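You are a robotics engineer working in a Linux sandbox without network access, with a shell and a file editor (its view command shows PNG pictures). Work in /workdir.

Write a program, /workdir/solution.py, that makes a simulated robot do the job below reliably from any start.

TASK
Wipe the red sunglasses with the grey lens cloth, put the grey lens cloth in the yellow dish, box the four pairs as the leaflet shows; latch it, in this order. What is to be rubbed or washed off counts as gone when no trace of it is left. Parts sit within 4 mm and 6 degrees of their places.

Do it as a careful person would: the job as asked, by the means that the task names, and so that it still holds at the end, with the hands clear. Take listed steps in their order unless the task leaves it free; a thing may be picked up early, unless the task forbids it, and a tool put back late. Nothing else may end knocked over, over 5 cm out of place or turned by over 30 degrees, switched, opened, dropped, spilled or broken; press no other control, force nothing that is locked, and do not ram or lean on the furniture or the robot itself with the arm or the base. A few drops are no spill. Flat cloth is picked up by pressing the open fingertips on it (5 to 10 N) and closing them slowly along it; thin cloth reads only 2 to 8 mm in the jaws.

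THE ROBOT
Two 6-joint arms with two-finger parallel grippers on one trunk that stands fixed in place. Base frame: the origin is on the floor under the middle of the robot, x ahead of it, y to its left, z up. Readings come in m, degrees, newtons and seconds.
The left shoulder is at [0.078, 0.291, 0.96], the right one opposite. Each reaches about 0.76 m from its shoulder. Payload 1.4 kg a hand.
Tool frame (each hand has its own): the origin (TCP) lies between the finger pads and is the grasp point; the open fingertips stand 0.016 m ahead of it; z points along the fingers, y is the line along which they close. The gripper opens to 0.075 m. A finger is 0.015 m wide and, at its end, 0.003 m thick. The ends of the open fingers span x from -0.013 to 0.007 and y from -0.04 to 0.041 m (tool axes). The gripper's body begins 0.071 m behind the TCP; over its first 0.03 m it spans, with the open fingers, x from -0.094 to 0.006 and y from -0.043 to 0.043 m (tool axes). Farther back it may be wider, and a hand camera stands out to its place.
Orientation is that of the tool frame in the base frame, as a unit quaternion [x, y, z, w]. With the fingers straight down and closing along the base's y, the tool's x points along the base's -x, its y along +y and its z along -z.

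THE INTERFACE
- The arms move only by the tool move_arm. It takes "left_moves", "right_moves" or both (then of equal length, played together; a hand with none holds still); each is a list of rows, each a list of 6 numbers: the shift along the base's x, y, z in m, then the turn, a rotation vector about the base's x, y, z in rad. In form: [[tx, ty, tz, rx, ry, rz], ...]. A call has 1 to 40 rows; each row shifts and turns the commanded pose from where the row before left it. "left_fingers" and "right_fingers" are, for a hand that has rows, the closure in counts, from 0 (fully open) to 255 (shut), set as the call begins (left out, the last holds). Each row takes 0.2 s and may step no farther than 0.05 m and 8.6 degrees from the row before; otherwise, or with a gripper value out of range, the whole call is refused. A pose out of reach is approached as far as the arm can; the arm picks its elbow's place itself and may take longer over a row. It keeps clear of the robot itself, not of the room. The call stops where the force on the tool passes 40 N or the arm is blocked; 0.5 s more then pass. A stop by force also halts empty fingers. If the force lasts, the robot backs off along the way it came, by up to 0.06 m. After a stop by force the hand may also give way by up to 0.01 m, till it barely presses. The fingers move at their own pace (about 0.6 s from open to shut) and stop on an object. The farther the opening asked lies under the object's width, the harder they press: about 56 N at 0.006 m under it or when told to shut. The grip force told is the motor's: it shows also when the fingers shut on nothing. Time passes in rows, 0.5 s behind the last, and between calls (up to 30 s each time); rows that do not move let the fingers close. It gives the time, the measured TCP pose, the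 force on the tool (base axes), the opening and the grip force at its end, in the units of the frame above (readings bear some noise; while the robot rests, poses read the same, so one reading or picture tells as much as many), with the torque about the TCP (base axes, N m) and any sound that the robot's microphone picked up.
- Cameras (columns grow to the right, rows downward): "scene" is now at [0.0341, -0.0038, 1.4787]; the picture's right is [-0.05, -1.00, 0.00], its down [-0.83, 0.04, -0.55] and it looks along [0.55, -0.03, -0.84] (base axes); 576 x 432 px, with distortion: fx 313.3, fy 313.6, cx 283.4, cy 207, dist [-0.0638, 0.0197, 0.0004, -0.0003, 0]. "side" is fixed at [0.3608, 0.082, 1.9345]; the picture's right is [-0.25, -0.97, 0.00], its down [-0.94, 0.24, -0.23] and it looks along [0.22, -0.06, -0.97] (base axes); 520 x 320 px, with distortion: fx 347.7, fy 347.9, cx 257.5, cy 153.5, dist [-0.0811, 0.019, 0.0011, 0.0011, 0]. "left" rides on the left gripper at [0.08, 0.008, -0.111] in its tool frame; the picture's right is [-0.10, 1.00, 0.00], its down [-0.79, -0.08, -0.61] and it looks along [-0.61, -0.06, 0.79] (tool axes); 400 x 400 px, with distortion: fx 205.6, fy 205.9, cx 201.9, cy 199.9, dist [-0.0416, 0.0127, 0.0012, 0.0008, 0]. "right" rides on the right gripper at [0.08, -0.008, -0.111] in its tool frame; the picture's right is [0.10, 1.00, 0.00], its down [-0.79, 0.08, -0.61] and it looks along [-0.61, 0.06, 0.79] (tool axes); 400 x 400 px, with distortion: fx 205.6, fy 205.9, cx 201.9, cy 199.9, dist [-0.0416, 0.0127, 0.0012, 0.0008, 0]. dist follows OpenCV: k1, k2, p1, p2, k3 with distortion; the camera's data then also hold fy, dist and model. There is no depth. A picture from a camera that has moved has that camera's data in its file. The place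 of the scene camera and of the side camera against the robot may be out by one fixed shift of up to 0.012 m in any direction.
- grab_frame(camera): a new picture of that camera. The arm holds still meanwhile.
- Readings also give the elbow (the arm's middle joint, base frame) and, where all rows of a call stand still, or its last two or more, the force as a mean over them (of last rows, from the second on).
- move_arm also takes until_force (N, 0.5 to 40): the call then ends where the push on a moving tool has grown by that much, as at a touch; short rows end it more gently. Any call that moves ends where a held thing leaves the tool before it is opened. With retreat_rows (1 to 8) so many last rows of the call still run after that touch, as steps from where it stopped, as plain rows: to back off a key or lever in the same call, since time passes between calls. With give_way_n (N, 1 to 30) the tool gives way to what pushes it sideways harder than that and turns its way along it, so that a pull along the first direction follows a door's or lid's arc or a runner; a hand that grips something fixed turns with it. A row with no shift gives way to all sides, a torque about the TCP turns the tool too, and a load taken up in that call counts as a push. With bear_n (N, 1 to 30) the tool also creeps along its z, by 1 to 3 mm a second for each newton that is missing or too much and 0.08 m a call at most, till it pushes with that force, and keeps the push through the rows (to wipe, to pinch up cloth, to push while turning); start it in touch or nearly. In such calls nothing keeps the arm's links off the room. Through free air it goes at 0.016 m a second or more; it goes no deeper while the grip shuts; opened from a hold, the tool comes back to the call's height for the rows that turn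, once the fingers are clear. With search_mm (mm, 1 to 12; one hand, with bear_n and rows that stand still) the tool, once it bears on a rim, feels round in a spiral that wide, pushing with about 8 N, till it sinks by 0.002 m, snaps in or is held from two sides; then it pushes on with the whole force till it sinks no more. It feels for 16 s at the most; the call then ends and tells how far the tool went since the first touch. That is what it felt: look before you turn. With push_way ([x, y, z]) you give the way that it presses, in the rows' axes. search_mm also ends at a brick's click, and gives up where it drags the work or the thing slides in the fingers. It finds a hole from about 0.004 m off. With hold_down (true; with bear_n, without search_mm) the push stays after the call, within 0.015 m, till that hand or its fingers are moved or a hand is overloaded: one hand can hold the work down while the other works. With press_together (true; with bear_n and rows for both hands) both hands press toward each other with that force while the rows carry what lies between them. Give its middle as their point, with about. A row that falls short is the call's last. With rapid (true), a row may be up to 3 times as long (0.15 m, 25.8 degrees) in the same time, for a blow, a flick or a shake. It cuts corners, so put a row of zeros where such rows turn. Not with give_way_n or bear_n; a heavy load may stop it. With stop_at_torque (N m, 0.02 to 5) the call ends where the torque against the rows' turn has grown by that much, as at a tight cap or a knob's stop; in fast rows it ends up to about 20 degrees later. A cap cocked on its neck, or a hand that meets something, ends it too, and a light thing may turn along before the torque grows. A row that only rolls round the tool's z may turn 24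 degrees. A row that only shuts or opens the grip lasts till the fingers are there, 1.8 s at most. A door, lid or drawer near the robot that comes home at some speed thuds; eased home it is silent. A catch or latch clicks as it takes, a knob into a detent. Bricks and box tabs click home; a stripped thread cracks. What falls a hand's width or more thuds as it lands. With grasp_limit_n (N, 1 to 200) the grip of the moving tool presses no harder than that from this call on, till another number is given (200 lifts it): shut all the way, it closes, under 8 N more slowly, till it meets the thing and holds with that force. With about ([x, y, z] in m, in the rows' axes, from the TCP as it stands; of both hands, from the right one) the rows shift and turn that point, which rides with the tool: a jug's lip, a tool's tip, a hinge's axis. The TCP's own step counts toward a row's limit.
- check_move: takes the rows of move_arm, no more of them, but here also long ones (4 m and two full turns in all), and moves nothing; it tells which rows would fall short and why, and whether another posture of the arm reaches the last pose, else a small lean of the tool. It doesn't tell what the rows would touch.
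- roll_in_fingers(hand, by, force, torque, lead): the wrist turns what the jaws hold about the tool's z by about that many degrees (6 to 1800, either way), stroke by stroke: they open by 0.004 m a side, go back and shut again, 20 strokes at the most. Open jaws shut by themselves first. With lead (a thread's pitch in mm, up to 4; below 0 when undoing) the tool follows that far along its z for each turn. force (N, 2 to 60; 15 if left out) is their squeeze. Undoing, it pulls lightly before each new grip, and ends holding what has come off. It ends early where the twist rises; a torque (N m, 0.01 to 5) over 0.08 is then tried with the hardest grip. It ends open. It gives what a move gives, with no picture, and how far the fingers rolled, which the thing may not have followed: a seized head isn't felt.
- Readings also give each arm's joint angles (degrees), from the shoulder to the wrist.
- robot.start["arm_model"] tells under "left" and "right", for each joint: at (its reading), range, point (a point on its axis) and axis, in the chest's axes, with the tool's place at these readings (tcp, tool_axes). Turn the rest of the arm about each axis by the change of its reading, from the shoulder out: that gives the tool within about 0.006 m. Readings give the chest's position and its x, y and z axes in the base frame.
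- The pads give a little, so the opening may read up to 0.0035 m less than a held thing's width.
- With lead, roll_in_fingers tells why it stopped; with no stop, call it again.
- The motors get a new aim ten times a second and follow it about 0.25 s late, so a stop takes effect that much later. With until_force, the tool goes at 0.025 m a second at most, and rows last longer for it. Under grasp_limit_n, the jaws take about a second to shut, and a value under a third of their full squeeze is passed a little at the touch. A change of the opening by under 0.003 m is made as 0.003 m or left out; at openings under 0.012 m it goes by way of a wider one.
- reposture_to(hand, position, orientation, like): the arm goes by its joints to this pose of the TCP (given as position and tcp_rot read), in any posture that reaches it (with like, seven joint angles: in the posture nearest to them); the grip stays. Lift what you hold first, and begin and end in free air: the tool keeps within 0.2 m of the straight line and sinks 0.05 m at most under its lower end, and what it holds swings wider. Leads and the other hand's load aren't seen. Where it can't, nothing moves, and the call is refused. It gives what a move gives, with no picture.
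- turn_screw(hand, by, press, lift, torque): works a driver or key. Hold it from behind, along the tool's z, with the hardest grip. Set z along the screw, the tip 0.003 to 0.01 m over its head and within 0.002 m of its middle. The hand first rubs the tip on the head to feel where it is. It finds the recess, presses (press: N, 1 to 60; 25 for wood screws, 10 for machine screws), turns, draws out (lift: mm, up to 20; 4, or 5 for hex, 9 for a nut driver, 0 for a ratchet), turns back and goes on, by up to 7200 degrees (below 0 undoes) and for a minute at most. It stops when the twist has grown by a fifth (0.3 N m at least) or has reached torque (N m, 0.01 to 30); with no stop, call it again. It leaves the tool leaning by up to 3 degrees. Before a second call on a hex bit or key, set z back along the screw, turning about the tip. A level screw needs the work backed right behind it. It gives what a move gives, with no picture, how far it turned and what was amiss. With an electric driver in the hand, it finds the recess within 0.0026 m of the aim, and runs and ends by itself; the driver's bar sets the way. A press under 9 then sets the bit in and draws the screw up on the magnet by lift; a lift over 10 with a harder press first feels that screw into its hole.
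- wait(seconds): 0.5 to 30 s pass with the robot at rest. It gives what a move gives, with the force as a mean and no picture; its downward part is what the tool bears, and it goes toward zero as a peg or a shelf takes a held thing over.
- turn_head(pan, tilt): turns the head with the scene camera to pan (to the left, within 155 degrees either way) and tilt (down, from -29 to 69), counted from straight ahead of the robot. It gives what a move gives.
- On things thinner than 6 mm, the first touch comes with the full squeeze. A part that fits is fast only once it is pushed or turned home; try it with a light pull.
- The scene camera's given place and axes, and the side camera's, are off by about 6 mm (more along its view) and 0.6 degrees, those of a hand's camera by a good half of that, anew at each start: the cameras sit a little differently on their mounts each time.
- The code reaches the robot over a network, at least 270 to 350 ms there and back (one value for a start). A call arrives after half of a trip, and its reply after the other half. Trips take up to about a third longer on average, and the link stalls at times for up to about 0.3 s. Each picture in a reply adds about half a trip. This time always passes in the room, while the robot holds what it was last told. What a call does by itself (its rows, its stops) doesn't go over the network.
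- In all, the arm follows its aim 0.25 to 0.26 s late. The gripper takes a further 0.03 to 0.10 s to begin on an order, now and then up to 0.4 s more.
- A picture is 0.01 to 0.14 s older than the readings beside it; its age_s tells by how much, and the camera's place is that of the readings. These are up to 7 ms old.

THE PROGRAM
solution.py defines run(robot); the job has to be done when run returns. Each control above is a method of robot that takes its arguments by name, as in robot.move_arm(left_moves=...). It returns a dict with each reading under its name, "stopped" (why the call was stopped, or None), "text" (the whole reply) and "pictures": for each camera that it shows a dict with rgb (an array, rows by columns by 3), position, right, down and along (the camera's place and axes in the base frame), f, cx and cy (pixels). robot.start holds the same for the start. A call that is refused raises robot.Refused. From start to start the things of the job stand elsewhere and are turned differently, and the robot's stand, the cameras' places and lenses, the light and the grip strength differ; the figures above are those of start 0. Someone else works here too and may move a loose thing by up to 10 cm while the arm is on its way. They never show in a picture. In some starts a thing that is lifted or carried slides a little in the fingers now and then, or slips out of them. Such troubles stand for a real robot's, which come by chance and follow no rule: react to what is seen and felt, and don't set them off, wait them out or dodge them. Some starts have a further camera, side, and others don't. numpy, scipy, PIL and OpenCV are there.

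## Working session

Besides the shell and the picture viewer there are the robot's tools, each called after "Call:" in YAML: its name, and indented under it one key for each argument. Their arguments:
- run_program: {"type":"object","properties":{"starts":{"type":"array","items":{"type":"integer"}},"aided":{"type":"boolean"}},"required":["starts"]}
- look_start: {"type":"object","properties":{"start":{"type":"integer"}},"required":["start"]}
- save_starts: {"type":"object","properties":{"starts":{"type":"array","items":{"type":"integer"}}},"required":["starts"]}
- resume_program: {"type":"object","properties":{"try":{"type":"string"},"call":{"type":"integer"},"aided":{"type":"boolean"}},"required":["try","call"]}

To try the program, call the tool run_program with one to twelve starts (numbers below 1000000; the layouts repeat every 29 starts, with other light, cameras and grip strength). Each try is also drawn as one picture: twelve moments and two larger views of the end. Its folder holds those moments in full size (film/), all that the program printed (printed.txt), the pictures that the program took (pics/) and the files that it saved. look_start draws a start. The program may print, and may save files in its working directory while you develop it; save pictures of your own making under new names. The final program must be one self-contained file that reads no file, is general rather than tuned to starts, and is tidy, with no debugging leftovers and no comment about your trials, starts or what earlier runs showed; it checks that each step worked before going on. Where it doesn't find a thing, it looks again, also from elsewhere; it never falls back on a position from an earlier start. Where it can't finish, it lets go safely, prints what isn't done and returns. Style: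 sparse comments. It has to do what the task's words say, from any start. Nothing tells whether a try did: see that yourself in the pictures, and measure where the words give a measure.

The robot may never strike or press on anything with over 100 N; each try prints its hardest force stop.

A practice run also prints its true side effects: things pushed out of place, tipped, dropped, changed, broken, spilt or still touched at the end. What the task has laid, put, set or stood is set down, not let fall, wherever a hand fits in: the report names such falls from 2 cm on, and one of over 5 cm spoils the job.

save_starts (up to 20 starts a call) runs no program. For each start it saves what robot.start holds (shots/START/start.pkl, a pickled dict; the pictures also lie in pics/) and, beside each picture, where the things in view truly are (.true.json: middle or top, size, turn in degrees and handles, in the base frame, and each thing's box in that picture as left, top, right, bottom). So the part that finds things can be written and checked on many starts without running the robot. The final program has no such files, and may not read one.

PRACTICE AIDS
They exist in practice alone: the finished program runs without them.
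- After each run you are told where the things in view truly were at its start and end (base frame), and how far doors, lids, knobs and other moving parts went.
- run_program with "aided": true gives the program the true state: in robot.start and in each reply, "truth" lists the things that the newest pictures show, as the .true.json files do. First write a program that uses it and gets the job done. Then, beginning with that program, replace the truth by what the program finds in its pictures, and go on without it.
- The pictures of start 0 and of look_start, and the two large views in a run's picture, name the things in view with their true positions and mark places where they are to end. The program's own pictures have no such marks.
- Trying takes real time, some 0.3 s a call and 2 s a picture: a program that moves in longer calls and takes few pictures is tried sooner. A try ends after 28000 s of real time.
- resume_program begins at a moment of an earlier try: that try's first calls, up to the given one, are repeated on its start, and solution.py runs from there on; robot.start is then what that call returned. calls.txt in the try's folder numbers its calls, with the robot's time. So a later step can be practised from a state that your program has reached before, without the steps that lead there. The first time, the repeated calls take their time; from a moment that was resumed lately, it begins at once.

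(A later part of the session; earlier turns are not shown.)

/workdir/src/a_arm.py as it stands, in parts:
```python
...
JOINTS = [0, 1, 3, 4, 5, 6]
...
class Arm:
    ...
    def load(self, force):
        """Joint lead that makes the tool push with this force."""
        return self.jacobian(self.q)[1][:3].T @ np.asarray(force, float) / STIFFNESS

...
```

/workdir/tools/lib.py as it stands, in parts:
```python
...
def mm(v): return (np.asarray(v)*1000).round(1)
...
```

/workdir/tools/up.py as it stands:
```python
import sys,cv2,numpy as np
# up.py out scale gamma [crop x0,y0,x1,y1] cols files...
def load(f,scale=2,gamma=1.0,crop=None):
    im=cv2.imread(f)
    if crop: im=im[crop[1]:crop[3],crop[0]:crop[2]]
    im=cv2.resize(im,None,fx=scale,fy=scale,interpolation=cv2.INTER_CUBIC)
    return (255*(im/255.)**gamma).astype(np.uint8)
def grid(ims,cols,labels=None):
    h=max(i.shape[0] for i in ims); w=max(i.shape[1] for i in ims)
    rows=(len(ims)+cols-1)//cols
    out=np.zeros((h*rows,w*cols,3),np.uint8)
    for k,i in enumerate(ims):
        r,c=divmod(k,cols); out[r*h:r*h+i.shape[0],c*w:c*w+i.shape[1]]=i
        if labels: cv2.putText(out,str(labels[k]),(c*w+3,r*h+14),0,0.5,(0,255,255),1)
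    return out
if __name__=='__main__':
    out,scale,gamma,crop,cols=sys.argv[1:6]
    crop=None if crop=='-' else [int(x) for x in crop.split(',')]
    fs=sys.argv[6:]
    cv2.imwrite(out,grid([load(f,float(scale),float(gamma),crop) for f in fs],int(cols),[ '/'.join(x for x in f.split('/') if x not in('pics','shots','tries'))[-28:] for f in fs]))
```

```bash
cd /workdir && cat runs/036_start3/out.txt | cut -c1-230; ls runs/036_start3 | grep -v '^[pf]0' 
```

```text
box scan [ 0.496 -0.042  0.75   0.02 ] 0.15031318
mount 80 [  80.2    4.7 -114.5]
5 scene 217/0.85 box 180/218 surprise [ 7.1  8.7 -2.2] [ 2.1 -1.4  1.4] box [ 0.495  -0.0419  0.7518  0.0151]
mount 84 [  80.2    4.8 -114.8]
7 scene 194/0.84 box 159/194 surprise [ 1.6  1.3 -1. ] [ 0.5 -0.3  0.2] box [ 0.4952 -0.042   0.7517  0.0131]
9 scene 175/0.95 box 120/128 surprise [-2.  -1.5  3.6] [-0.4  0.2 -0.1] box [ 0.4933 -0.0411  0.7581  0.0173]
9 spot green 0.61 0/0.00 green rel box [70.5 91.2 -0. ] [ -0.    0.  -41.1] folds [0. 0.] | TRUE(0) [ -61. -195.   23.] yaw 0.0 tilt 0 folds [0.0, 0.0]
9 spot orange 0.45 167/0.83 orange rel box [-64.2 366.5   0.1] [ 0.  0. -0.] folds [-0. -0.] | TRUE(0) [-64. 365.  22.] yaw 0.0 tilt 0 folds [0.0, 0.0]
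9 spot white 0.56 2/0.15 white rel box [ 70.8 102.8  -0. ] [ -0.    0.  -36.6] folds [0. 0.] | TRUE(0) [ -61. -370.   23.] yaw 0.0 tilt 0 folds [0.0, 0.0]
9 spot red 0.05 169/0.86 red rel box [-61.  195.   -0.1] [ 0.   0.  -0.1] folds [ 1. -0.] | TRUE(0) [-61. 195.  23.] yaw 0.0 tilt 0 folds [0.0, 0.0]
mount 98 [  77.6   -7.7 -109.1]
11 scene 212/0.88 box 177/203 surprise [3.8 8.7 6.5] [ 0.9 -1.6  2.2] box [ 0.4915 -0.0424  0.7579  0.0129]
mount 93 [  77.8   -7.6 -109. ]
13 scene 190/0.83 box 154/193 surprise [ 1.6 -0.8 -0.2] [-0.3 -0.3  0. ] box [ 0.4918 -0.0423  0.7583  0.014 ]
15 scene 160/0.95 box 105/113 surprise [0.8 1.8 1.1] [ 0.2 -0.4  0.1] box [ 0.4917 -0.0422  0.7587  0.0138]
15 spot green 0.26 163/0.84 green rel box [ -61.2 -194.7    0. ] [-0.   0.  -0.2] folds [-0.  0.] | TRUE(0) [ -61. -195.   23.] yaw 0.0 tilt 0 folds [0.0, 0.0]
15 spot white 0.08 192/0.97 white rel box [ -61.3 -370.6    0. ] [ 0.   0.  -0.1] folds [ 0. -0.] | TRUE(0) [ -61. -370.   23.] yaw 0.0 tilt 0 folds [0.0, 0.0]
== state surveyed call 16
pinch [-0.   3.2  2.9] mm [-0.  -0.1  0. ] deg [-3.  -1.2  8.3]
   width 0.0014
26 scene 156/0.91 box 119/133 surprise [1.3 0.5 0.1] [-0.1 -0.1  0.2] box [ 0.4922 -0.0425  0.7588  0.0127]
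26 near 133/0.87 red rel box [-60.9 195.   -0.1] [ 0.   0.  -0.1] folds [0. 0.] | TRUE(0) [-61. 195.  23.] yaw 0.0 tilt 0 folds [0.0, 0.0]
grasp err [-0.9  0.5 -0.1] mm [-0.1 -0.3 -0.1] deg
width 0.0029
32 scene 140/0.80 box 97/132 surprise [-0.6 -1.   0.3] [-0.2 -0.1 -0.2] box [ 0.4922 -0.0425  0.7583  0.0121]
32 held 66/0.74 red rel box [-61.7 196.4  56.5] [ 0.  -3.3 -0.1] folds [0. 0.] | TRUE(0) [-64. 196.  80.] yaw 0.0 tilt 4 folds [0.0, 0.0]
   in hand change [ 1.2 -2.3  2.6] mm [-0.1  3.4 -0.3] deg
36 inspect 132/0.72 red rel box [-164.    41.   215.5] [-33.2  60.8  66.4] folds [-0.  0.] | TRUE(0) [-154.   62.  227.] yaw 70.0 tilt 65 folds [-0.0, 0.0]
     [-2.  -3.3  0.7] mm [0.6 0.3 0.2] deg
rub 1 [-4.2 31.5 10.5] [ 3.2  1.2 -5.3] mm [ 1.  -0.1  1.4] deg 0.0014 0.0029
rub -1 [ -6.2 -36.6  11.7] [-0.8  1.2 -3.5] mm [0.6 0.7 0.6] deg 0.0014 0.0029
68 inspect 135/0.75 red rel box [-161.3   42.5  208.3] [-32.7  59.5  68.2] folds [ 0. -0.] | TRUE(0) [-152.   64.  220.] yaw 72.0 tilt 64 folds [-0.0, 0.2]
     [ 0.1 -0.4  0.7] mm [ 0.3 -0.5 -0.4] deg
rub 1 [ 1.5 66.8 18.3] [ 1.7  0.7 -1.6] mm [ 0.5 -0.8  0.3] deg 0.0014 0.0032
rub -1 [ -0.5 -70.2  17.5] [ 0.6  0.5 -1.3] mm [0.4 0.2 0.6] deg 0.0014 0.0029
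102 scene 148/0.80 box 107/143 surprise [-0.2 -0.7  0.9] [-0.2 -0.  -0.1] box [ 0.4923 -0.0424  0.7587  0.0115]
102 held 67/0.75 red rel box [-62.1 194.   59. ] [-0.5 -0.5 -0.5] folds [ 0. -0.] | TRUE(0) [-62. 194.  83.] yaw 0.0 tilt 1 folds [0.0, 0.3]
   in hand change [ 0.5 -0.   0.6] mm [0.4 0.6 0.2] deg
== state wiped call 107
handover [0, 0.018, -0.045] 0.0018 0.0014
116 register 363/0.92
dish [0.6904 0.1795 0.7587] 0.0014
118 scene 4/1.00 box 4/4 surprise [0.3 0.2 0. ] [ 0.1 -0.   0. ] box [ 0.4923 -0.0424  0.7587  0.0115]
dish [0.6911 0.1788 0.7587]
laid [-0.9 -2.8 -1.2] mm [-0.4 -0.1 -0.7] deg 0.0014
after 0.0
== state dished call 123
125 scene 154/0.91 box 112/125 surprise [ 1.  -0.4 -0.9] [-0.  -0.2  0.2] box [ 0.4927 -0.0424  0.7583  0.0124]
125 near 104/0.83 green rel box [ -61.1 -195.4    0.1] [-0.   0.  -0.1] folds [-0. -1.] | TRUE(0) [ -61. -195.   23.] yaw 0.0 tilt 0 folds [0.0, 0.0]
grasp err [0.4 0.9 0.8] mm [0.3 0.  0.1] deg
width 0.0029
130 scene 156/0.79 box 114/152 surprise [ 0.1  1.2 -0.2] [ 0.1 -0.3  0.3] box [ 0.4931 -0.0423  0.757   0.0135]
130 held 65/0.71 green rel box [ -58.3 -195.4   60.3] [ 0.3 -4.9  0.2] folds [1. 0.] | TRUE(0) [ -60. -196.   82.] yaw 1.0 tilt 5 folds [0.6, 0.0]
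   in hand change [1.6 1.1 1.8] mm [-0.2  4.7 -0.2] deg
133 inspect 146/0.76 green rel box [-174.6   96.1  365.1] [ 51.  -79.2  41.5] folds [-0. -0.] | TRUE(0) [-182.   78.  367.] yaw 61.0 tilt 91 folds [0.6, 0.0]
     [-2.3  0.2 -2.7] mm [ 0.7 -0.3 -1.1] deg
pushed [-1.4  0.4  2.4] mm [ 0.  -0.2 -0.1] deg [-0.1 -0.5  2. ] [ 0.5 -0.6  1.2]
137 inspect 129/0.71 green rel box [-175.5   96.7  364.4] [ 52.1 -80.   41.1] folds [-2. 88.] | TRUE(0) [-182.   77.  366.] yaw 61.0 tilt 90 folds [0.5, 88.5]
     [-0.8  0.5 -0.8] mm [ 1.2 -0.3  0.2] deg
pushed [ 1.5 -0.4  6. ] mm [-0.8 -0.7  0.2] deg [ 4.2 -0.2  4.4] [0.3 0.5 1.3]
141 inspect 121/0.65 green rel box [-176.2   97.8  365.2] [ 52.  -79.6  42.1] folds [83. 88.] | TRUE(0) [-184.   78.  367.] yaw 61.0 tilt 91 folds [83.5, 88.5]
     [-0.7  1.1  0.8] mm [-0.7 -0.2  0.6] deg
== state folded_green call 142
tilt 14
144 scene 192/0.76 box 151/210 surprise [0.  1.1 1. ] [ 0.1 -0.1 -0.1] box [ 0.4929 -0.0422  0.7575  0.0132]
144 held 64/0.70 green rel box [ -19.  -171.4   92. ] [ 0.4 -0.4  0.1] folds [83. 88.] | TRUE(0) [ -20. -171.  114.] yaw 0.0 tilt 1 folds [83.5, 88.5]
   in hand change [-0.4  0.8 -0.2] mm [-0.2  0.1 -0.3] deg
146 scene 107/0.54 box 97/172 surprise [-0.9  0.7 -0.1] [0.1 0.1 0.1] box [ 0.4928 -0.0421  0.7572  0.0128]
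150 scene 121/0.64 box 110/170 surprise [ 0.8 -0.4  0.4] [-0.1 -0.1 -0.1] box [ 0.4928 -0.0421  0.7579  0.0128]
above [-0.1  0.7  0.3] mm [-0.1  0.1  0.1] deg
down [-0.   0.9  0.9] mm [-0.1  0.   0.1] deg TRUE(0) [61.  1. 30.] yaw 0.0 tilt 14 folds [83.5, 88.5]
159 scene 138/0.86 box 115/138 surprise [-0.5  0.4  0.1] [ 0.  0. -0.] box [ 0.4928 -0.0422  0.7578  0.0126]
159 stowed 122/0.74 green rel box [66.3  0.7  6.2] [0.  0.7 0. ] folds [83. 88.] | TRUE(0) [67.  0. 29.] yaw 0.0 tilt 0 folds [83.5, 88.5]
== state stowed_green call 160
162 scene 55/0.95 box 9/12 surprise [ 1.9  1.4 -0.6] [ 0.2 -0.   0.1] box [ 0.4931 -0.0433  0.7573  0.0112]
162 near 121/0.92 orange rel box [-63.7 364.7   0.1] [-0.   0.  -0.2] folds [-1. -0.] | TRUE(0) [-64. 365.  22.] yaw 0.0 tilt 0 folds [0.0, 0.0]
grasp err [-0.6  0.1 -1.1] mm [-0.  -0.3  0. ] deg
width 0.0029
168 scene 82/0.74 box 44/68 surprise [ 0.2 -0.3 -1.8] [-0.1  0.1 -0.3] box [ 0.4928 -0.043   0.7565  0.0128]
168 held 59/0.73 orange rel box [-63.  365.1  60.3] [-0.4 -1.7  0.1] folds [0. 0.] | TRUE(0) [-64. 365.  83.] yaw -1.0 tilt 2 folds [0.0, 0.0]
   in hand change [ 1.4 -1.3 -0. ] mm [ 0.2  2.  -0.5] deg
171 inspect 141/0.73 orange rel box [-180.6    3.7  365.6] [-52.3 -75.8 -44.4] folds [ 1. -2.] | TRUE(0) [-187.   21.  369.] yaw -62.0 tilt 87 folds [0.0, 0.0]
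     [-0.4  1.8 -1.3] mm [-1.1 -0.7 -0.1] deg
pushed [2.3 0.2 4.3] mm [ 0.4 -0.6 -0. ] deg [1.5 0.9 2.9] [0.6 0.6 1.2]
175 inspect 118/0.63 orange rel box [-180.7    2.1  366.1] [-52.6 -77.4 -44.3] folds [ 1. 88.] | TRUE(0) [-189.   20.  369.] yaw -62.0 tilt 88 folds [0.1, 88.5]
     [-0.1 -1.6  0.6] mm [-1.  -1.2  0.2] deg
pushed [-1.6  0.5  3.1] mm [ 0.1 -0.5  0.3] deg [-1.2 -0.5  2.9] [0.1 0.3 0.4]
179 inspect 99/0.61 orange rel box [-181.1    2.9  364.4] [-52.2 -77.2 -43.2] folds [83. 94.] | TRUE(0) [-188.   20.  368.] yaw -62.0 tilt 87 folds [83.4, 88.5]
     [-0.4  0.8 -1.7] mm [-0.1  0.7  0.9] deg
== state folded_orange call 180
tilt 2
182 scene 163/0.69 box 124/195 surprise [-0.7 -0.6  0.7] [-0.   0.2 -0.1] box [ 0.4927 -0.043   0.7571  0.0127]
182 held 33/0.52 orange rel box [-22.8 168.4  88. ] [-1.   0.4 -0.4] folds [83. 94.] | TRUE(0) [-24. 169. 112.] yaw -1.0 tilt 0 folds [83.4, 88.5]
   in hand change [ 0.  -0.3  0.6] mm [0.8 0.  0.1] deg
184 scene 149/0.67 box 121/195 surprise [-1.4 -1.3  0.4] [ 0.   0.1 -0.2] box [ 0.4925 -0.0426  0.7573  0.0139]
186 scene 141/0.65 box 122/196 surprise [-1.  -1.2  0.2] [-0.  -0.  -0.1] box [ 0.4925 -0.0425  0.7573  0.0146]
above [ 3.2 -0.8  5.6] mm [-0.2 -0.6  0.1] deg
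down [-1.3 -3.7 -1.3] mm [-0.6 -0.1 -0.3] deg TRUE(0) [18. -2. 29.] yaw -1.0 tilt 2 folds [83.3, 88.5]
198 scene 172/0.81 box 141/182 surprise [ 0.4 -0.3  0.2] [ 0.  -0.1 -0. ] box [ 0.4925 -0.0424  0.7575  0.0146]
198 stowed 89/0.63 orange rel box [20.2 -1.5  6.2] [-0.1 -0.3 -0.3] folds [83. 94.] | TRUE(0) [20. -2. 28.] yaw 0.0 tilt 0 folds [83.4, 88.5]
== state stowed_orange call 199
201 scene 47/0.98 box 2/2 surprise [-0.8  0.2 -0.6] [0.1 0.1 0. ] box [ 0.4924 -0.0428  0.7578  0.0143]
201 near 117/0.94 white rel box [ -61.  -370.9    0.1] [0. 0. 0.] folds [-0. -1.] | TRUE(0) [ -61. -370.   23.] yaw 0.0 tilt 0 folds [0.0, 0.0]
grasp err [-0.8  0.8  0.5] mm [ 0.1  0.7 -1.5] deg
width 0.0032
211 scene 76/0.70 box 37/68 surprise [-1.  -0.8 -0.3] [-0.   0.3 -0.2] box [ 0.4923 -0.0428  0.7579  0.0152]
211 held 52/0.63 white rel box [ -64.1 -369.8   58.6] [-0.9 -1.6 -3.3] folds [-1.  0.] | TRUE(0) [ -65. -370.   80.] yaw -4.0 tilt 1 folds [0.0, 0.0]
   in hand change [ 2.1 -2.  -2. ] mm [0.8 1.8 3. ] deg
214 inspect 133/0.69 white rel box [-184.3   93.5  366.7] [ 52.3 -75.9  40.6] folds [-1. -1.] | TRUE(0) [-190.   75.  369.] yaw 61.0 tilt 88 folds [-0.0, 0.1]
     [-6.1  2.  -0.7] mm [1.6 0.3 0.3] deg
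pushed [-2.5  0.8  3.8] mm [ 0.1 -0.6 -0.4] deg [ 0.7 -1.3  2.1] [-0.4 -1.6  2. ]
218 inspect 137/0.74 white rel box [-185.8   95.4  366.2] [ 53.6 -76.2  41.8] folds [-2. 89.] | TRUE(0) [-191.   75.  368.] yaw 61.0 tilt 89 folds [-0.0, 88.5]
     [-1.6  1.9 -0.5] mm [ 0.6 -0.8  1.5] deg
pushed [ 1.5 -1.1  4.9] mm [-0.6 -0.5  0.1] deg [ 3.4 -1.7  3.7] [ 0.1 -0.1  0.9]
222 inspect 122/0.65 white rel box [-186.3   94.1  365.9] [ 53.1 -76.9  41. ] folds [83. 88.] | TRUE(0) [-194.   76.  368.] yaw 62.0 tilt 89 folds [83.5, 88.5]
     [-0.5 -1.3 -0.4] mm [ 0.3 -0.2 -1. ] deg
== state folded_white call 223
tilt 0
225 scene 147/0.60 box 105/201 surprise [0.  0.5 0.4] [ 0.  -0.   0.1] box [ 0.4924 -0.0428  0.7579  0.0153]
225 held 51/0.61 white rel box [ -20.3 -171.1   89.5] [-0.7 -0.1 -0.4] folds [83. 87.] | TRUE(0) [ -20. -168.  113.] yaw -1.0 tilt 2 folds [83.5, 88.5]
   in hand change [0.  0.5 0.8] mm [0.5 0.  0.1] deg
227 scene 134/0.60 box 106/196 surprise [-0.9  0.6  0.1] [0.  0.1 0.2] box [ 0.4922 -0.0431  0.7572  0.0148]
229 scene 122/0.61 box 99/176 surprise [-0.9  1.2 -0.5] [-0.   0.   0.1] box [ 0.4923 -0.0431  0.7566  0.015 ]
above [0.4 0.3 0.9] mm [-0.1  0.1  0.1] deg
down [0.2 0.3 0.5] mm [-0.   0.1 -0.1] deg TRUE(0) [-25.   5.  30.] yaw 0.0 tilt 2 folds [83.5, 88.5]
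236 scene 213/0.76 box 172/241 surprise [-0.7 -0.   0.2] [-0.1  0.1  0.1] box [ 0.4921 -0.0432  0.7566  0.0142]
236 stowed 155/0.86 white rel box [-23.7   4.5   6.3] [ 0.  -0.7 -0.2] folds [83. 88.] | TRUE(0) [-24.   5.  29.] yaw 0.0 tilt 0 folds [83.5, 88.5]
== state stowed_white call 237
239 scene 122/0.67 box 80/139 surprise [0.5 0.2 0.3] [-0.  -0.1  0.1] box [ 0.4922 -0.0431  0.7569  0.0141]
239 near 144/0.92 red rel box [-56.8 193.8  -0.1] [-0.   0.  -0.4] folds [1. 0.] | TRUE(0) [-57. 194.  23.] yaw 0.0 tilt 0 folds [0.0, 0.3]
grasp err [-1.1  0.2  0.3] mm [-0.1 -0.2 -0.1] deg
width 0.0032
244 scene 108/0.62 box 66/130 surprise [-0.1 -0.3  0.1] [-0.   0.  -0.1] box [ 0.4922 -0.0432  0.7568  0.0139]
244 held 68/0.75 red rel box [-59.3 195.1  57. ] [ 0.2 -1.1 -0.3] folds [ 0. -0.] | TRUE(0) [-60. 194.  80.] yaw 0.0 tilt 1 folds [0.0, 0.3]
   in hand change [ 1.8 -1.2  1.6] mm [-0.1  1.6 -0.2] deg
247 inspect 157/0.83 red rel box [-177.2    1.7  368.5] [-52.  -74.7 -44.5] folds [ 0. -1.] | TRUE(0) [-185.   18.  371.] yaw -62.0 tilt 87 folds [0.0, 0.3]
     [ 0.7  3.7 -0.1] mm [-0.7 -0.2 -0.4] deg
pushed [1.9 1.2 4.9] mm [ 0.5 -1.   0. ] deg [2.9 0.9 3.1] [0.4 0.4 1. ]
251 inspect 145/0.78 red rel box [-178.3   -0.4  368.2] [-52.4 -75.4 -44.6] folds [ 0. 88.] | TRUE(0) [-187.   17.  371.] yaw -62.0 tilt 88 folds [0.1, 88.5]
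     [-1.1 -2.1 -0.3] mm [-0.5 -0.5 -0.1] deg
pushed [-2.1  0.6  3.4] mm [ 0.5 -0.3  0.3] deg [-0.5  0.7  1.6] [ 0.3 -0.3 -0.3]
255 inspect 139/0.77 red rel box [-178.9   -1.7  367.5] [-52.3 -75.4 -43.7] folds [83. 88.] | TRUE(0) [-187.   17.  369.] yaw -62.0 tilt 88 folds [83.5, 88.5]
     [-0.6 -1.3 -0.7] mm [-0.3  0.4  0.6] deg
== state folded_red call 256
tilt 0
258 scene 142/0.58 box 101/201 surprise [ 0.3 -0.6  0.3] [-0.   0.  -0.1] box [ 0.4923 -0.0433  0.7569  0.0134]
258 held 61/0.66 red rel box [-22.  169.7  88.1] [-0.3  0.3 -0.3] folds [83. 88.] | TRUE(0) [-22. 169. 112.] yaw 0.0 tilt 1 folds [83.5, 88.5]
   in hand change [-0.1 -0.1  0.6] mm [-0.   0.   0.1] deg
260 scene 116/0.62 box 75/146 surprise [-0.5 -0.6  0.3] [-0.1 -0.  -0.2] box [ 0.4924 -0.0432  0.7566  0.0133]
266 scene 90/0.54 box 71/148 surprise [ 0.1  0.8 -0.7] [0.  0.1 0.1] box [ 0.4922 -0.0434  0.7568  0.0135]
above [-0.6 -1.   0.7] mm [-0.1 -0.1 -0.1] deg
down [ 0.4  0.7 -0.4] mm [-0.  -0.   0.2] deg TRUE(0) [-72.   0.  30.] yaw 0.0 tilt 1 folds [83.5, 88.5]
278 scene 199/0.72 box 142/215 surprise [-0.4 -0.1  0.8] [ 0.1 -0.1 -0.2] box [ 0.4921 -0.0432  0.757   0.0136]
278 stowed 138/0.80 red rel box [-70.6  -0.2   6.2] [-0.1  0.2  0.3] folds [83. 88.] | TRUE(0) [-71.   0.  29.] yaw 0.0 tilt 0 folds [83.5, 88.5]
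== state stowed_red call 279
   ! 283 move_arm None heard: thud
== state shut call 285
287 scene 67/0.88 box 50/57 surprise [-0.3 -0.2  0.1] [-0.1  0.1 -0. ] box [ 0.4929 -0.0439  0.757   0.0264]
287 clasp 12/0.63
None lid(0) -0.0 clasp(0) 89.1 box(0) ([0.487, -0.05, 0.769], -90.0, 0) board(0) ([0.487, -0.05, 0.751], -90.0, 0)
295 scene 54/0.70 box 51/58 surprise [-0.4 -0.2 -0.1] [-0.   0.1 -0. ] box [ 0.4944 -0.0417  0.7571  0.0298]
295 clasp 8/0.44
None lid(0) -0.0 clasp(0) -0.0 box(0) ([0.487, -0.05, 0.769], -90.0, 0) board(0) ([0.487, -0.05, 0.751], -90.0, 0)
300 scene 56/0.73 box 52/58 surprise [-0.4 -0.2 -0.3] [-0.   0.1 -0. ] box [ 0.4942 -0.0417  0.7572  0.0277]
300 clasp 10/0.53
None lid(0) -0.0 clasp(0) 0.0 box(0) ([0.487, -0.05, 0.769], -90.0, 0) board(0) ([0.487, -0.05, 0.751], -90.0, 0)
307 scene 61/0.81 box 46/57 surprise [-0.6 -0.2  0.1] [-0.1  0.1  0. ] box [ 0.4941 -0.043   0.7572  0.0362]
307 clasp 8/0.47
None lid(0) -0.0 clasp(0) 0.0 box(0) ([0.487, -0.05, 0.769], -90.0, 0) board(0) ([0.487, -0.05, 0.751], -90.0, 0)
Traceback (most recent call last):
  File "solution.py", line 1154, in run
    J.shut_lid(); keep(r,J,'shut'); J.latch(); J.park(J.left)
                                    ~~~~~~~^^
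  File "solution.py", line 1063, in latch
    raise Failed("the clasp isn't shut")
<run_path>.Failed: the clasp isn't shut

calls.txt
film
film.png
layers60.pkl
layers98.pkl
log.pkl
out.txt
pics
printed.txt
solution.py
state_dished.pkl
state_folded_green.pkl
state_folded_orange.pkl
state_folded_red.pkl
state_folded_white.pkl
state_shut.pkl
state_stowed_green.pkl
state_stowed_orange.pkl
state_stowed_red.pkl
state_stowed_white.pkl
state_surveyed.pkl
state_wiped.pkl
```

View /workdir/start0/pics/000_scene.png

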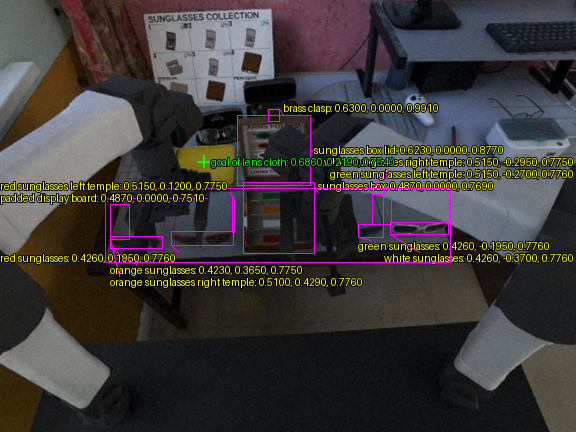

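```bash
cd /workdir && sed -n '/state dished/,$p' runs/036_start10/out.txt | cut -c1-200; tail -5 runs/036_start0/out.txt; sed -n '/state folded_green/,$p' runs/036_start12/out.txt | cut -c1-200
```

```text
== state dished call 122
124 scene 149/0.91 box 110/123 surprise [-0.5 -1.  -0.9] [-0.1  0.1 -0.2] box [ 0.4399 -0.0967  0.7588  0.003 ]
124 near 99/0.76 green rel box [ -60.9 -195.     0.1] [-0.  -0.  -0.1] folds [-0. -1.] | TRUE(0) [ -61. -195.   23.] yaw 0.0 tilt 0 folds [0.0, 0.0]
grasp err [-0.9 -1.  -0.6] mm [-0.1  0.5 -0.5] deg
width 0.003
130 scene 155/0.79 box 111/151 surprise [-0.5  0.5 -0.5] [ 0.1 -0.   0.2] box [ 0.44   -0.0967  0.7584  0.0032]
130 held 68/0.77 green rel box [ -60.4 -194.5   60.8] [ 0.2 -4.3 -0.1] folds [-0.  0.] | TRUE(0) [ -62. -195.   83.] yaw 0.0 tilt 4 folds [0.0, 0.0]
   in hand change [2.5 0.3 0.7] mm [-0.2  4.2  0.5] deg
133 inspect 145/0.76 green rel box [-122.3  147.8  367.7] [ 51.8 -80.   41.5] folds [-1. -0.] | TRUE(0) [-128.  132.  370.] yaw 60.0 tilt 91 folds [-0.0, 0.1]
     [-0.8 -0.5 -1.3] mm [ 1.3 -1.1 -1.3] deg
pushed [-1.4 -0.3  1.9] mm [-0.1 -0.4 -0.3] deg [ 0.8 -0.7  1.9] [ 0.9 -0.6  1.8]
137 inspect 132/0.70 green rel box [-122.1  150.1  365.5] [ 52.3 -80.4  41.2] folds [-2. 88.] | TRUE(0) [-128.  132.  367.] yaw 60.0 tilt 90 folds [-0.0, 88.5]
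     [ 0.2  2.3 -2.2] mm [ 0.6 -0.1  0.1] deg
pushed [ 3.1 -0.7  5.2] mm [-0.7 -0.7  0.3] deg [ 3.  -0.9  3.9] [ 0.3 -0.1  1.5]
141 inspect 124/0.68 green rel box [-124.4  150.5  366.3] [ 52.5 -80.8  41.8] folds [84. 88.] | TRUE(0) [-130.  133.  367.] yaw 61.0 tilt 91 folds [83.5, 88.5]
     [-2.3  0.4  0.8] mm [ 0.  -0.5  0.4] deg
== state folded_green call 142
tilt 15
144 scene 189/0.75 box 146/210 surprise [0.5 0.8 0.1] [ 0.1 -0.2  0.2] box [ 0.44   -0.0966  0.7583  0.0032]
144 held 58/0.67 green rel box [ -18.2 -169.    92. ] [1.2 0.1 0.3] folds [83. 88.] | TRUE(0) [ -19. -170.  113.] yaw 1.0 tilt 1 folds [83.5, 88.5]
   in hand change [-0.1  1.1  0.7] mm [-0.9  0.  -0.1] deg
146 scene 126/0.60 box 114/184 surprise [-0.9  1.7  0.4] [ 0.  -0.   0.1] box [ 0.4398 -0.0966  0.7585  0.0025]
150 scene 123/0.62 box 114/178 surprise [-1.1  1.2 -0.6] [-0.1  0.1  0.1] box [ 0.4397 -0.0966  0.7586  0.0023]
above [-0.7 -0.2 -0.5] mm [-0.1  0.1 -0.1] deg
down [ 0.1 -0.2  2.6] mm [ 0.1  0.1 -0. ] deg TRUE(0) [60.  1. 30.] yaw 0.0 tilt 15 folds [83.5, 88.5]
159 scene 51/0.26 box 30/169 surprise [-0.2 -0.3  0.7] [-0. -0.  0.] box [ 0.4397 -0.0966  0.7586  0.0023]
159 stowed 107/0.67 green rel box [75.1 -0.4  6.3] [ 0.2  0.3 -5.8] folds [83. 85.] | TRUE(0) [66. -6. 29.] yaw -6.0 tilt 0 folds [83.5, 88.5]
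== state stowed_green call 160
162 scene 41/0.76 box 3/7 surprise [ 0.2  1.2 -1. ] [0.1 0.2 0.1] box [ 0.4398 -0.0968  0.7583  0.0011]
162 near 116/0.94 orange rel box [-63.9 363.6   0.1] [-0.   0.  -0.1] folds [-1. -0.] | TRUE(0) [-74. 356.  22.] yaw 0.0 tilt 0 folds [0.0, 0.0]
grasp err [-0.9  0.   0.3] mm [0.1 0.1 0.3] deg
width 0.003
167 scene 75/0.58 box 35/87 surprise [ 0.4 -0.5 -1.1] [-0.3 -0.1 -0. ] box [ 0.4394 -0.0966  0.758   0.003 ]
167 held 66/0.69 orange rel box [-63.2 364.4  57.6] [-0.1 -3.2  1.1] folds [ 0. -0.] | TRUE(0) [-75. 356.  81.] yaw 0.0 tilt 2 folds [0.0, 0.0]
   in hand change [ 1.5 -2.   1.7] mm [-0.4  3.7 -1.3] deg
170 inspect 151/0.78 orange rel box [-123.1   54.3  362.8] [-52.4 -75.6 -43.3] folds [ 0. -1.] | TRUE(0) [-142.   65.  365.] yaw -61.0 tilt 87 folds [0.0, -0.0]
     [ 1.3  0.6 -3. ] mm [ 0.5 -0.2 -1. ] deg
pushed [0.9 0.2 1.8] mm [ 0.3 -0.4  0. ] deg [ 2.6 -0.1  2.7] [-0.2  0.8  1.3]
174 inspect 109/0.63 orange rel box [-125.9   54.4  361.2] [-51.8 -76.1 -42.1] folds [-0. 89.] | TRUE(0) [-145.   64.  363.] yaw -62.0 tilt 88 folds [0.1, 88.5]
     [-2.8  0.1 -1.6] mm [-0.3  0.1  1.2] deg
pushed [-2.1  0.5  1.7] mm [ 0.4 -0.1  0.5] deg [-0.3  0.9  2.3] [0.5 0.3 1.2]
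178 inspect 110/0.65 orange rel box [-124.    52.4  359.1] [-52.8 -77.3 -41.2] folds [83. 89.] | TRUE(0) [-145.   64.  361.] yaw -62.0 tilt 88 folds [83.4, 88.5]
     [ 1.9 -2.  -2.1] mm [-1.6 -0.4  0.2] deg
== state folded_orange call 179
tilt 0
181 scene 105/0.43 box 62/202 surprise [ 0.2 -0.3  0.4] [-0.1 -0.1 -0. ] box [ 0.4394 -0.0966  0.758   0.003 ]
181 held 60/0.68 orange rel box [-22.9 172.8  86.1] [0.4 0.6 0.2] folds [84. 89.] | TRUE(0) [-33. 165. 111.] yaw -1.0 tilt 1 folds [83.4, 88.5]
   in hand change [ 0.1 -0.4  0.5] mm [0.  0.  0.2] deg
183 scene 12/0.05 box 12/210 surprise [-0.3 -0.2  0.3] [-0. -0. -0.] box [ 0.4394 -0.0966  0.758   0.003 ]
188 scene 14/0.06 box 14/196 surprise [ 0.  -0.2  1. ] [-0.1 -0.1 -0. ] box [ 0.4394 -0.0966  0.758   0.003 ]
above [ 8.7 -2.7  1.8] mm [-1.4 -1.8  0.4] deg
down [ 9.1 -3.7  5. ] mm [-1.2 -1.7  0.3] deg TRUE(0) [  2. -13.  36.] yaw -1.0 tilt 2 folds [83.3, 88.5]
200 scene 40/0.18 box 9/186 surprise [ 0.2  0.2 -0.1] [-0.1 -0.   0.1] box [ 0.4394 -0.0966  0.758   0.003 ]
200 stowed 36/0.24 orange rel box [24.2 -2.4  6. ] [-0.1 -2.4  0.4] folds [84. 88.] | TRUE(0) [  1. -13.  29.] yaw 9.0 tilt 17 folds [81.0, 88.1]
== state stowed_orange call 201
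203 scene 46/0.96 box 0/2 surprise [-0.2 -0.5  0.2] [-0.   0.  -0.1] box [ 0.4394 -0.0966  0.7581  0.0035]
203 near 116/0.89 white rel box [ -60.9 -370.3    0. ] [0. 0. 0.] folds [-0. -0.] | TRUE(0) [ -88. -379.   23.] yaw 0.0 tilt 0 folds [0.0, 0.0]
Traceback (most recent call last):
  File "solution.py", line 1152, in run
    A=J.take(p); J.fold(A); keep(r,J,'folded_'+p.colour); J.stow(A); J.park(A)
  File "solution.py", line 822, in take
    arm.go(shift(z=0.07) @ pair.pose @ grasp, shift(z=0.03) @ pair.pose @ grasp, width=0.03)
    ~~~~~~^^^^^^^^^^^^^^^^^^^^^^^^^^^^^^^^^^^^^^^^^^^^^^^^^^^^^^^^^^^^^^^^^^^^^^^^^^^^^^^^^^
  File "solution.py", line 216, in go
    self.follow(self.plan(goals, speed), **options)
                ~~~~~~~~~^^^^^^^^^^^^^^
  File "solution.py", line 212, in plan
    raise Failed("the %s hand can't reach %s" % (self.side, goal[:3, 3].round(2)))
<run_path>.Failed: the right hand can't reach [ 0.37 -0.47  0.86]

                ~~~~~~~~~^^^^^^^^^^^^^^
  File "solution.py", line 212, in plan
    raise Failed("the %s hand can't reach %s" % (self.side, goal[:3, 3].round(2)))
<run_path>.Failed: the right hand can't reach [ 0.69 -0.16  0.79]

== state folded_green call 143
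tilt 12
145 scene 195/0.76 box 153/215 surprise [0.1 1.2 0.9] [ 0.  -0.1  0.2] box [0.4272 0.0533 0.7573 0.0008]
145 held 65/0.66 green rel box [ -20.5 -168.2   88.3] [-0.3  0.1  0.6] folds [83. 88.] | TRUE(0) [ -21. -167.  111.] yaw 1.0 tilt 0 folds [83.5, 88.5]
   in hand change [-0.1  0.5  0.2] mm [ 0.2  0.  -0.1] deg
147 scene 135/0.66 box 118/179 surprise [-1.9  1.   0.1] [-0.   0.1  0. ] box [ 0.4265  0.0526  0.7576 -0.0025]
151 scene 130/0.65 box 118/177 surprise [-0.9  0.7  0.3] [-0.1  0.  -0.1] box [ 0.4262  0.0524  0.7577 -0.0036]
above [-0.4 -0.5 -0.6] mm [-0.1  0.1 -0. ] deg
down [1.3 1.5 0.5] mm [0.2 0.  0.2] deg TRUE(0) [61.  3. 30.] yaw 1.0 tilt 12 folds [83.5, 88.5]
161 scene 137/0.86 box 112/135 surprise [ 0.7 -0.7  0.2] [-0.2 -0.   0. ] box [ 0.4265  0.0525  0.7583 -0.0021]
161 stowed 96/0.71 green rel box [65.5  3.   6. ] [0.2 1.1 0.7] folds [82. 88.] | TRUE(0) [66.  3. 29.] yaw 1.0 tilt 0 folds [83.5, 88.5]
== state stowed_green call 162
164 scene 49/0.94 box 4/6 surprise [-0.8 -0.1 -1.5] [-0.   0.1  0.1] box [ 0.4262  0.053   0.7581 -0.0012]
164 near 125/0.95 orange rel box [-63.9 365.    0.1] [ 0.  0. -0.] folds [-0. -0.] | TRUE(0) [-64. 365.  22.] yaw 0.0 tilt 0 folds [0.0, 0.0]
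Traceback (most recent call last):
  File "solution.py", line 1152, in run
    A=J.take(p); J.fold(A); keep(r,J,'folded_'+p.colour); J.stow(A); J.park(A)
  File "solution.py", line 822, in take
    arm.go(shift(z=0.07) @ pair.pose @ grasp, shift(z=0.03) @ pair.pose @ grasp, width=0.03)
    ~~~~~~^^^^^^^^^^^^^^^^^^^^^^^^^^^^^^^^^^^^^^^^^^^^^^^^^^^^^^^^^^^^^^^^^^^^^^^^^^^^^^^^^^
  File "solution.py", line 216, in go
    self.follow(self.plan(goals, speed), **options)
                ~~~~~~~~~^^^^^^^^^^^^^^
  File "solution.py", line 212, in plan
    raise Failed("the %s hand can't reach %s" % (self.side, goal[:3, 3].round(2)))
<run_path>.Failed: the left hand can't reach [0.36 0.42 0.86]
```

```bash
cd /workdir && cat > tools/calls.py <<'E'
from lib import *
run,a,b=sys.argv[1],int(sys.argv[2]),int(sys.argv[3]); names=sys.argv[4:]
log=pickle.load(open(f'/workdir/runs/{run}/log.pkl','rb'))
for e in log:
    if a<=e['n']<=b:
        k=e.get('args',{}); s='left' if 'left_moves' in k else 'right'
        o='%d %s'%(e['n'],e['call'])
        if e['call']=='move_arm':
            R=np.array(k[s+'_moves']); o+=' %s n=%d d=%s %s f=%s pos %s F %s w %.4f q %s'%(s,len(R),mm(R[:,:3].sum(0)),np.degrees(R[:,3:].sum(0)).round(1),k.get(s+'_fingers'),mm(e[s+'_position']),e[s+'_contact_force'],e[s+'_grip_width'],np.array(e[s+'_joint angles'])[JOINTS].round())
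        for t in e.get('truth') or []:
            if t['name'] in names: o+=' | %s %s %s %s'%(t['name'].split()[-1],t.get('centre'),t.get('yaw'),t.get('now',t.get('tilt')))
        print(o)
E
cd tools && cd .. && PYTHONPATH=tools python3 tools/calls.py 036_start10 143 160 'sunglasses box' 'sunglasses box lid' 'green sunglasses'
```

```text
Traceback (most recent call last):
  File "/workdir/tools/calls.py", line 1, in <module>
    from lib import *
  File "/workdir/tools/lib.py", line 3, in <module>
    for _f in sorted(glob.glob('/workdir/src/?_*.py')): exec(compile(open(_f).read(),_f,'exec'))
                                                        ~~~~^^^^^^^^^^^^^^^^^^^^^^^^^^^^^^^^^^^^
  File "/workdir/src/a_arm.py", line 1, in <module>
    import cv2
ModuleNotFoundError: No module named 'cv2'
```

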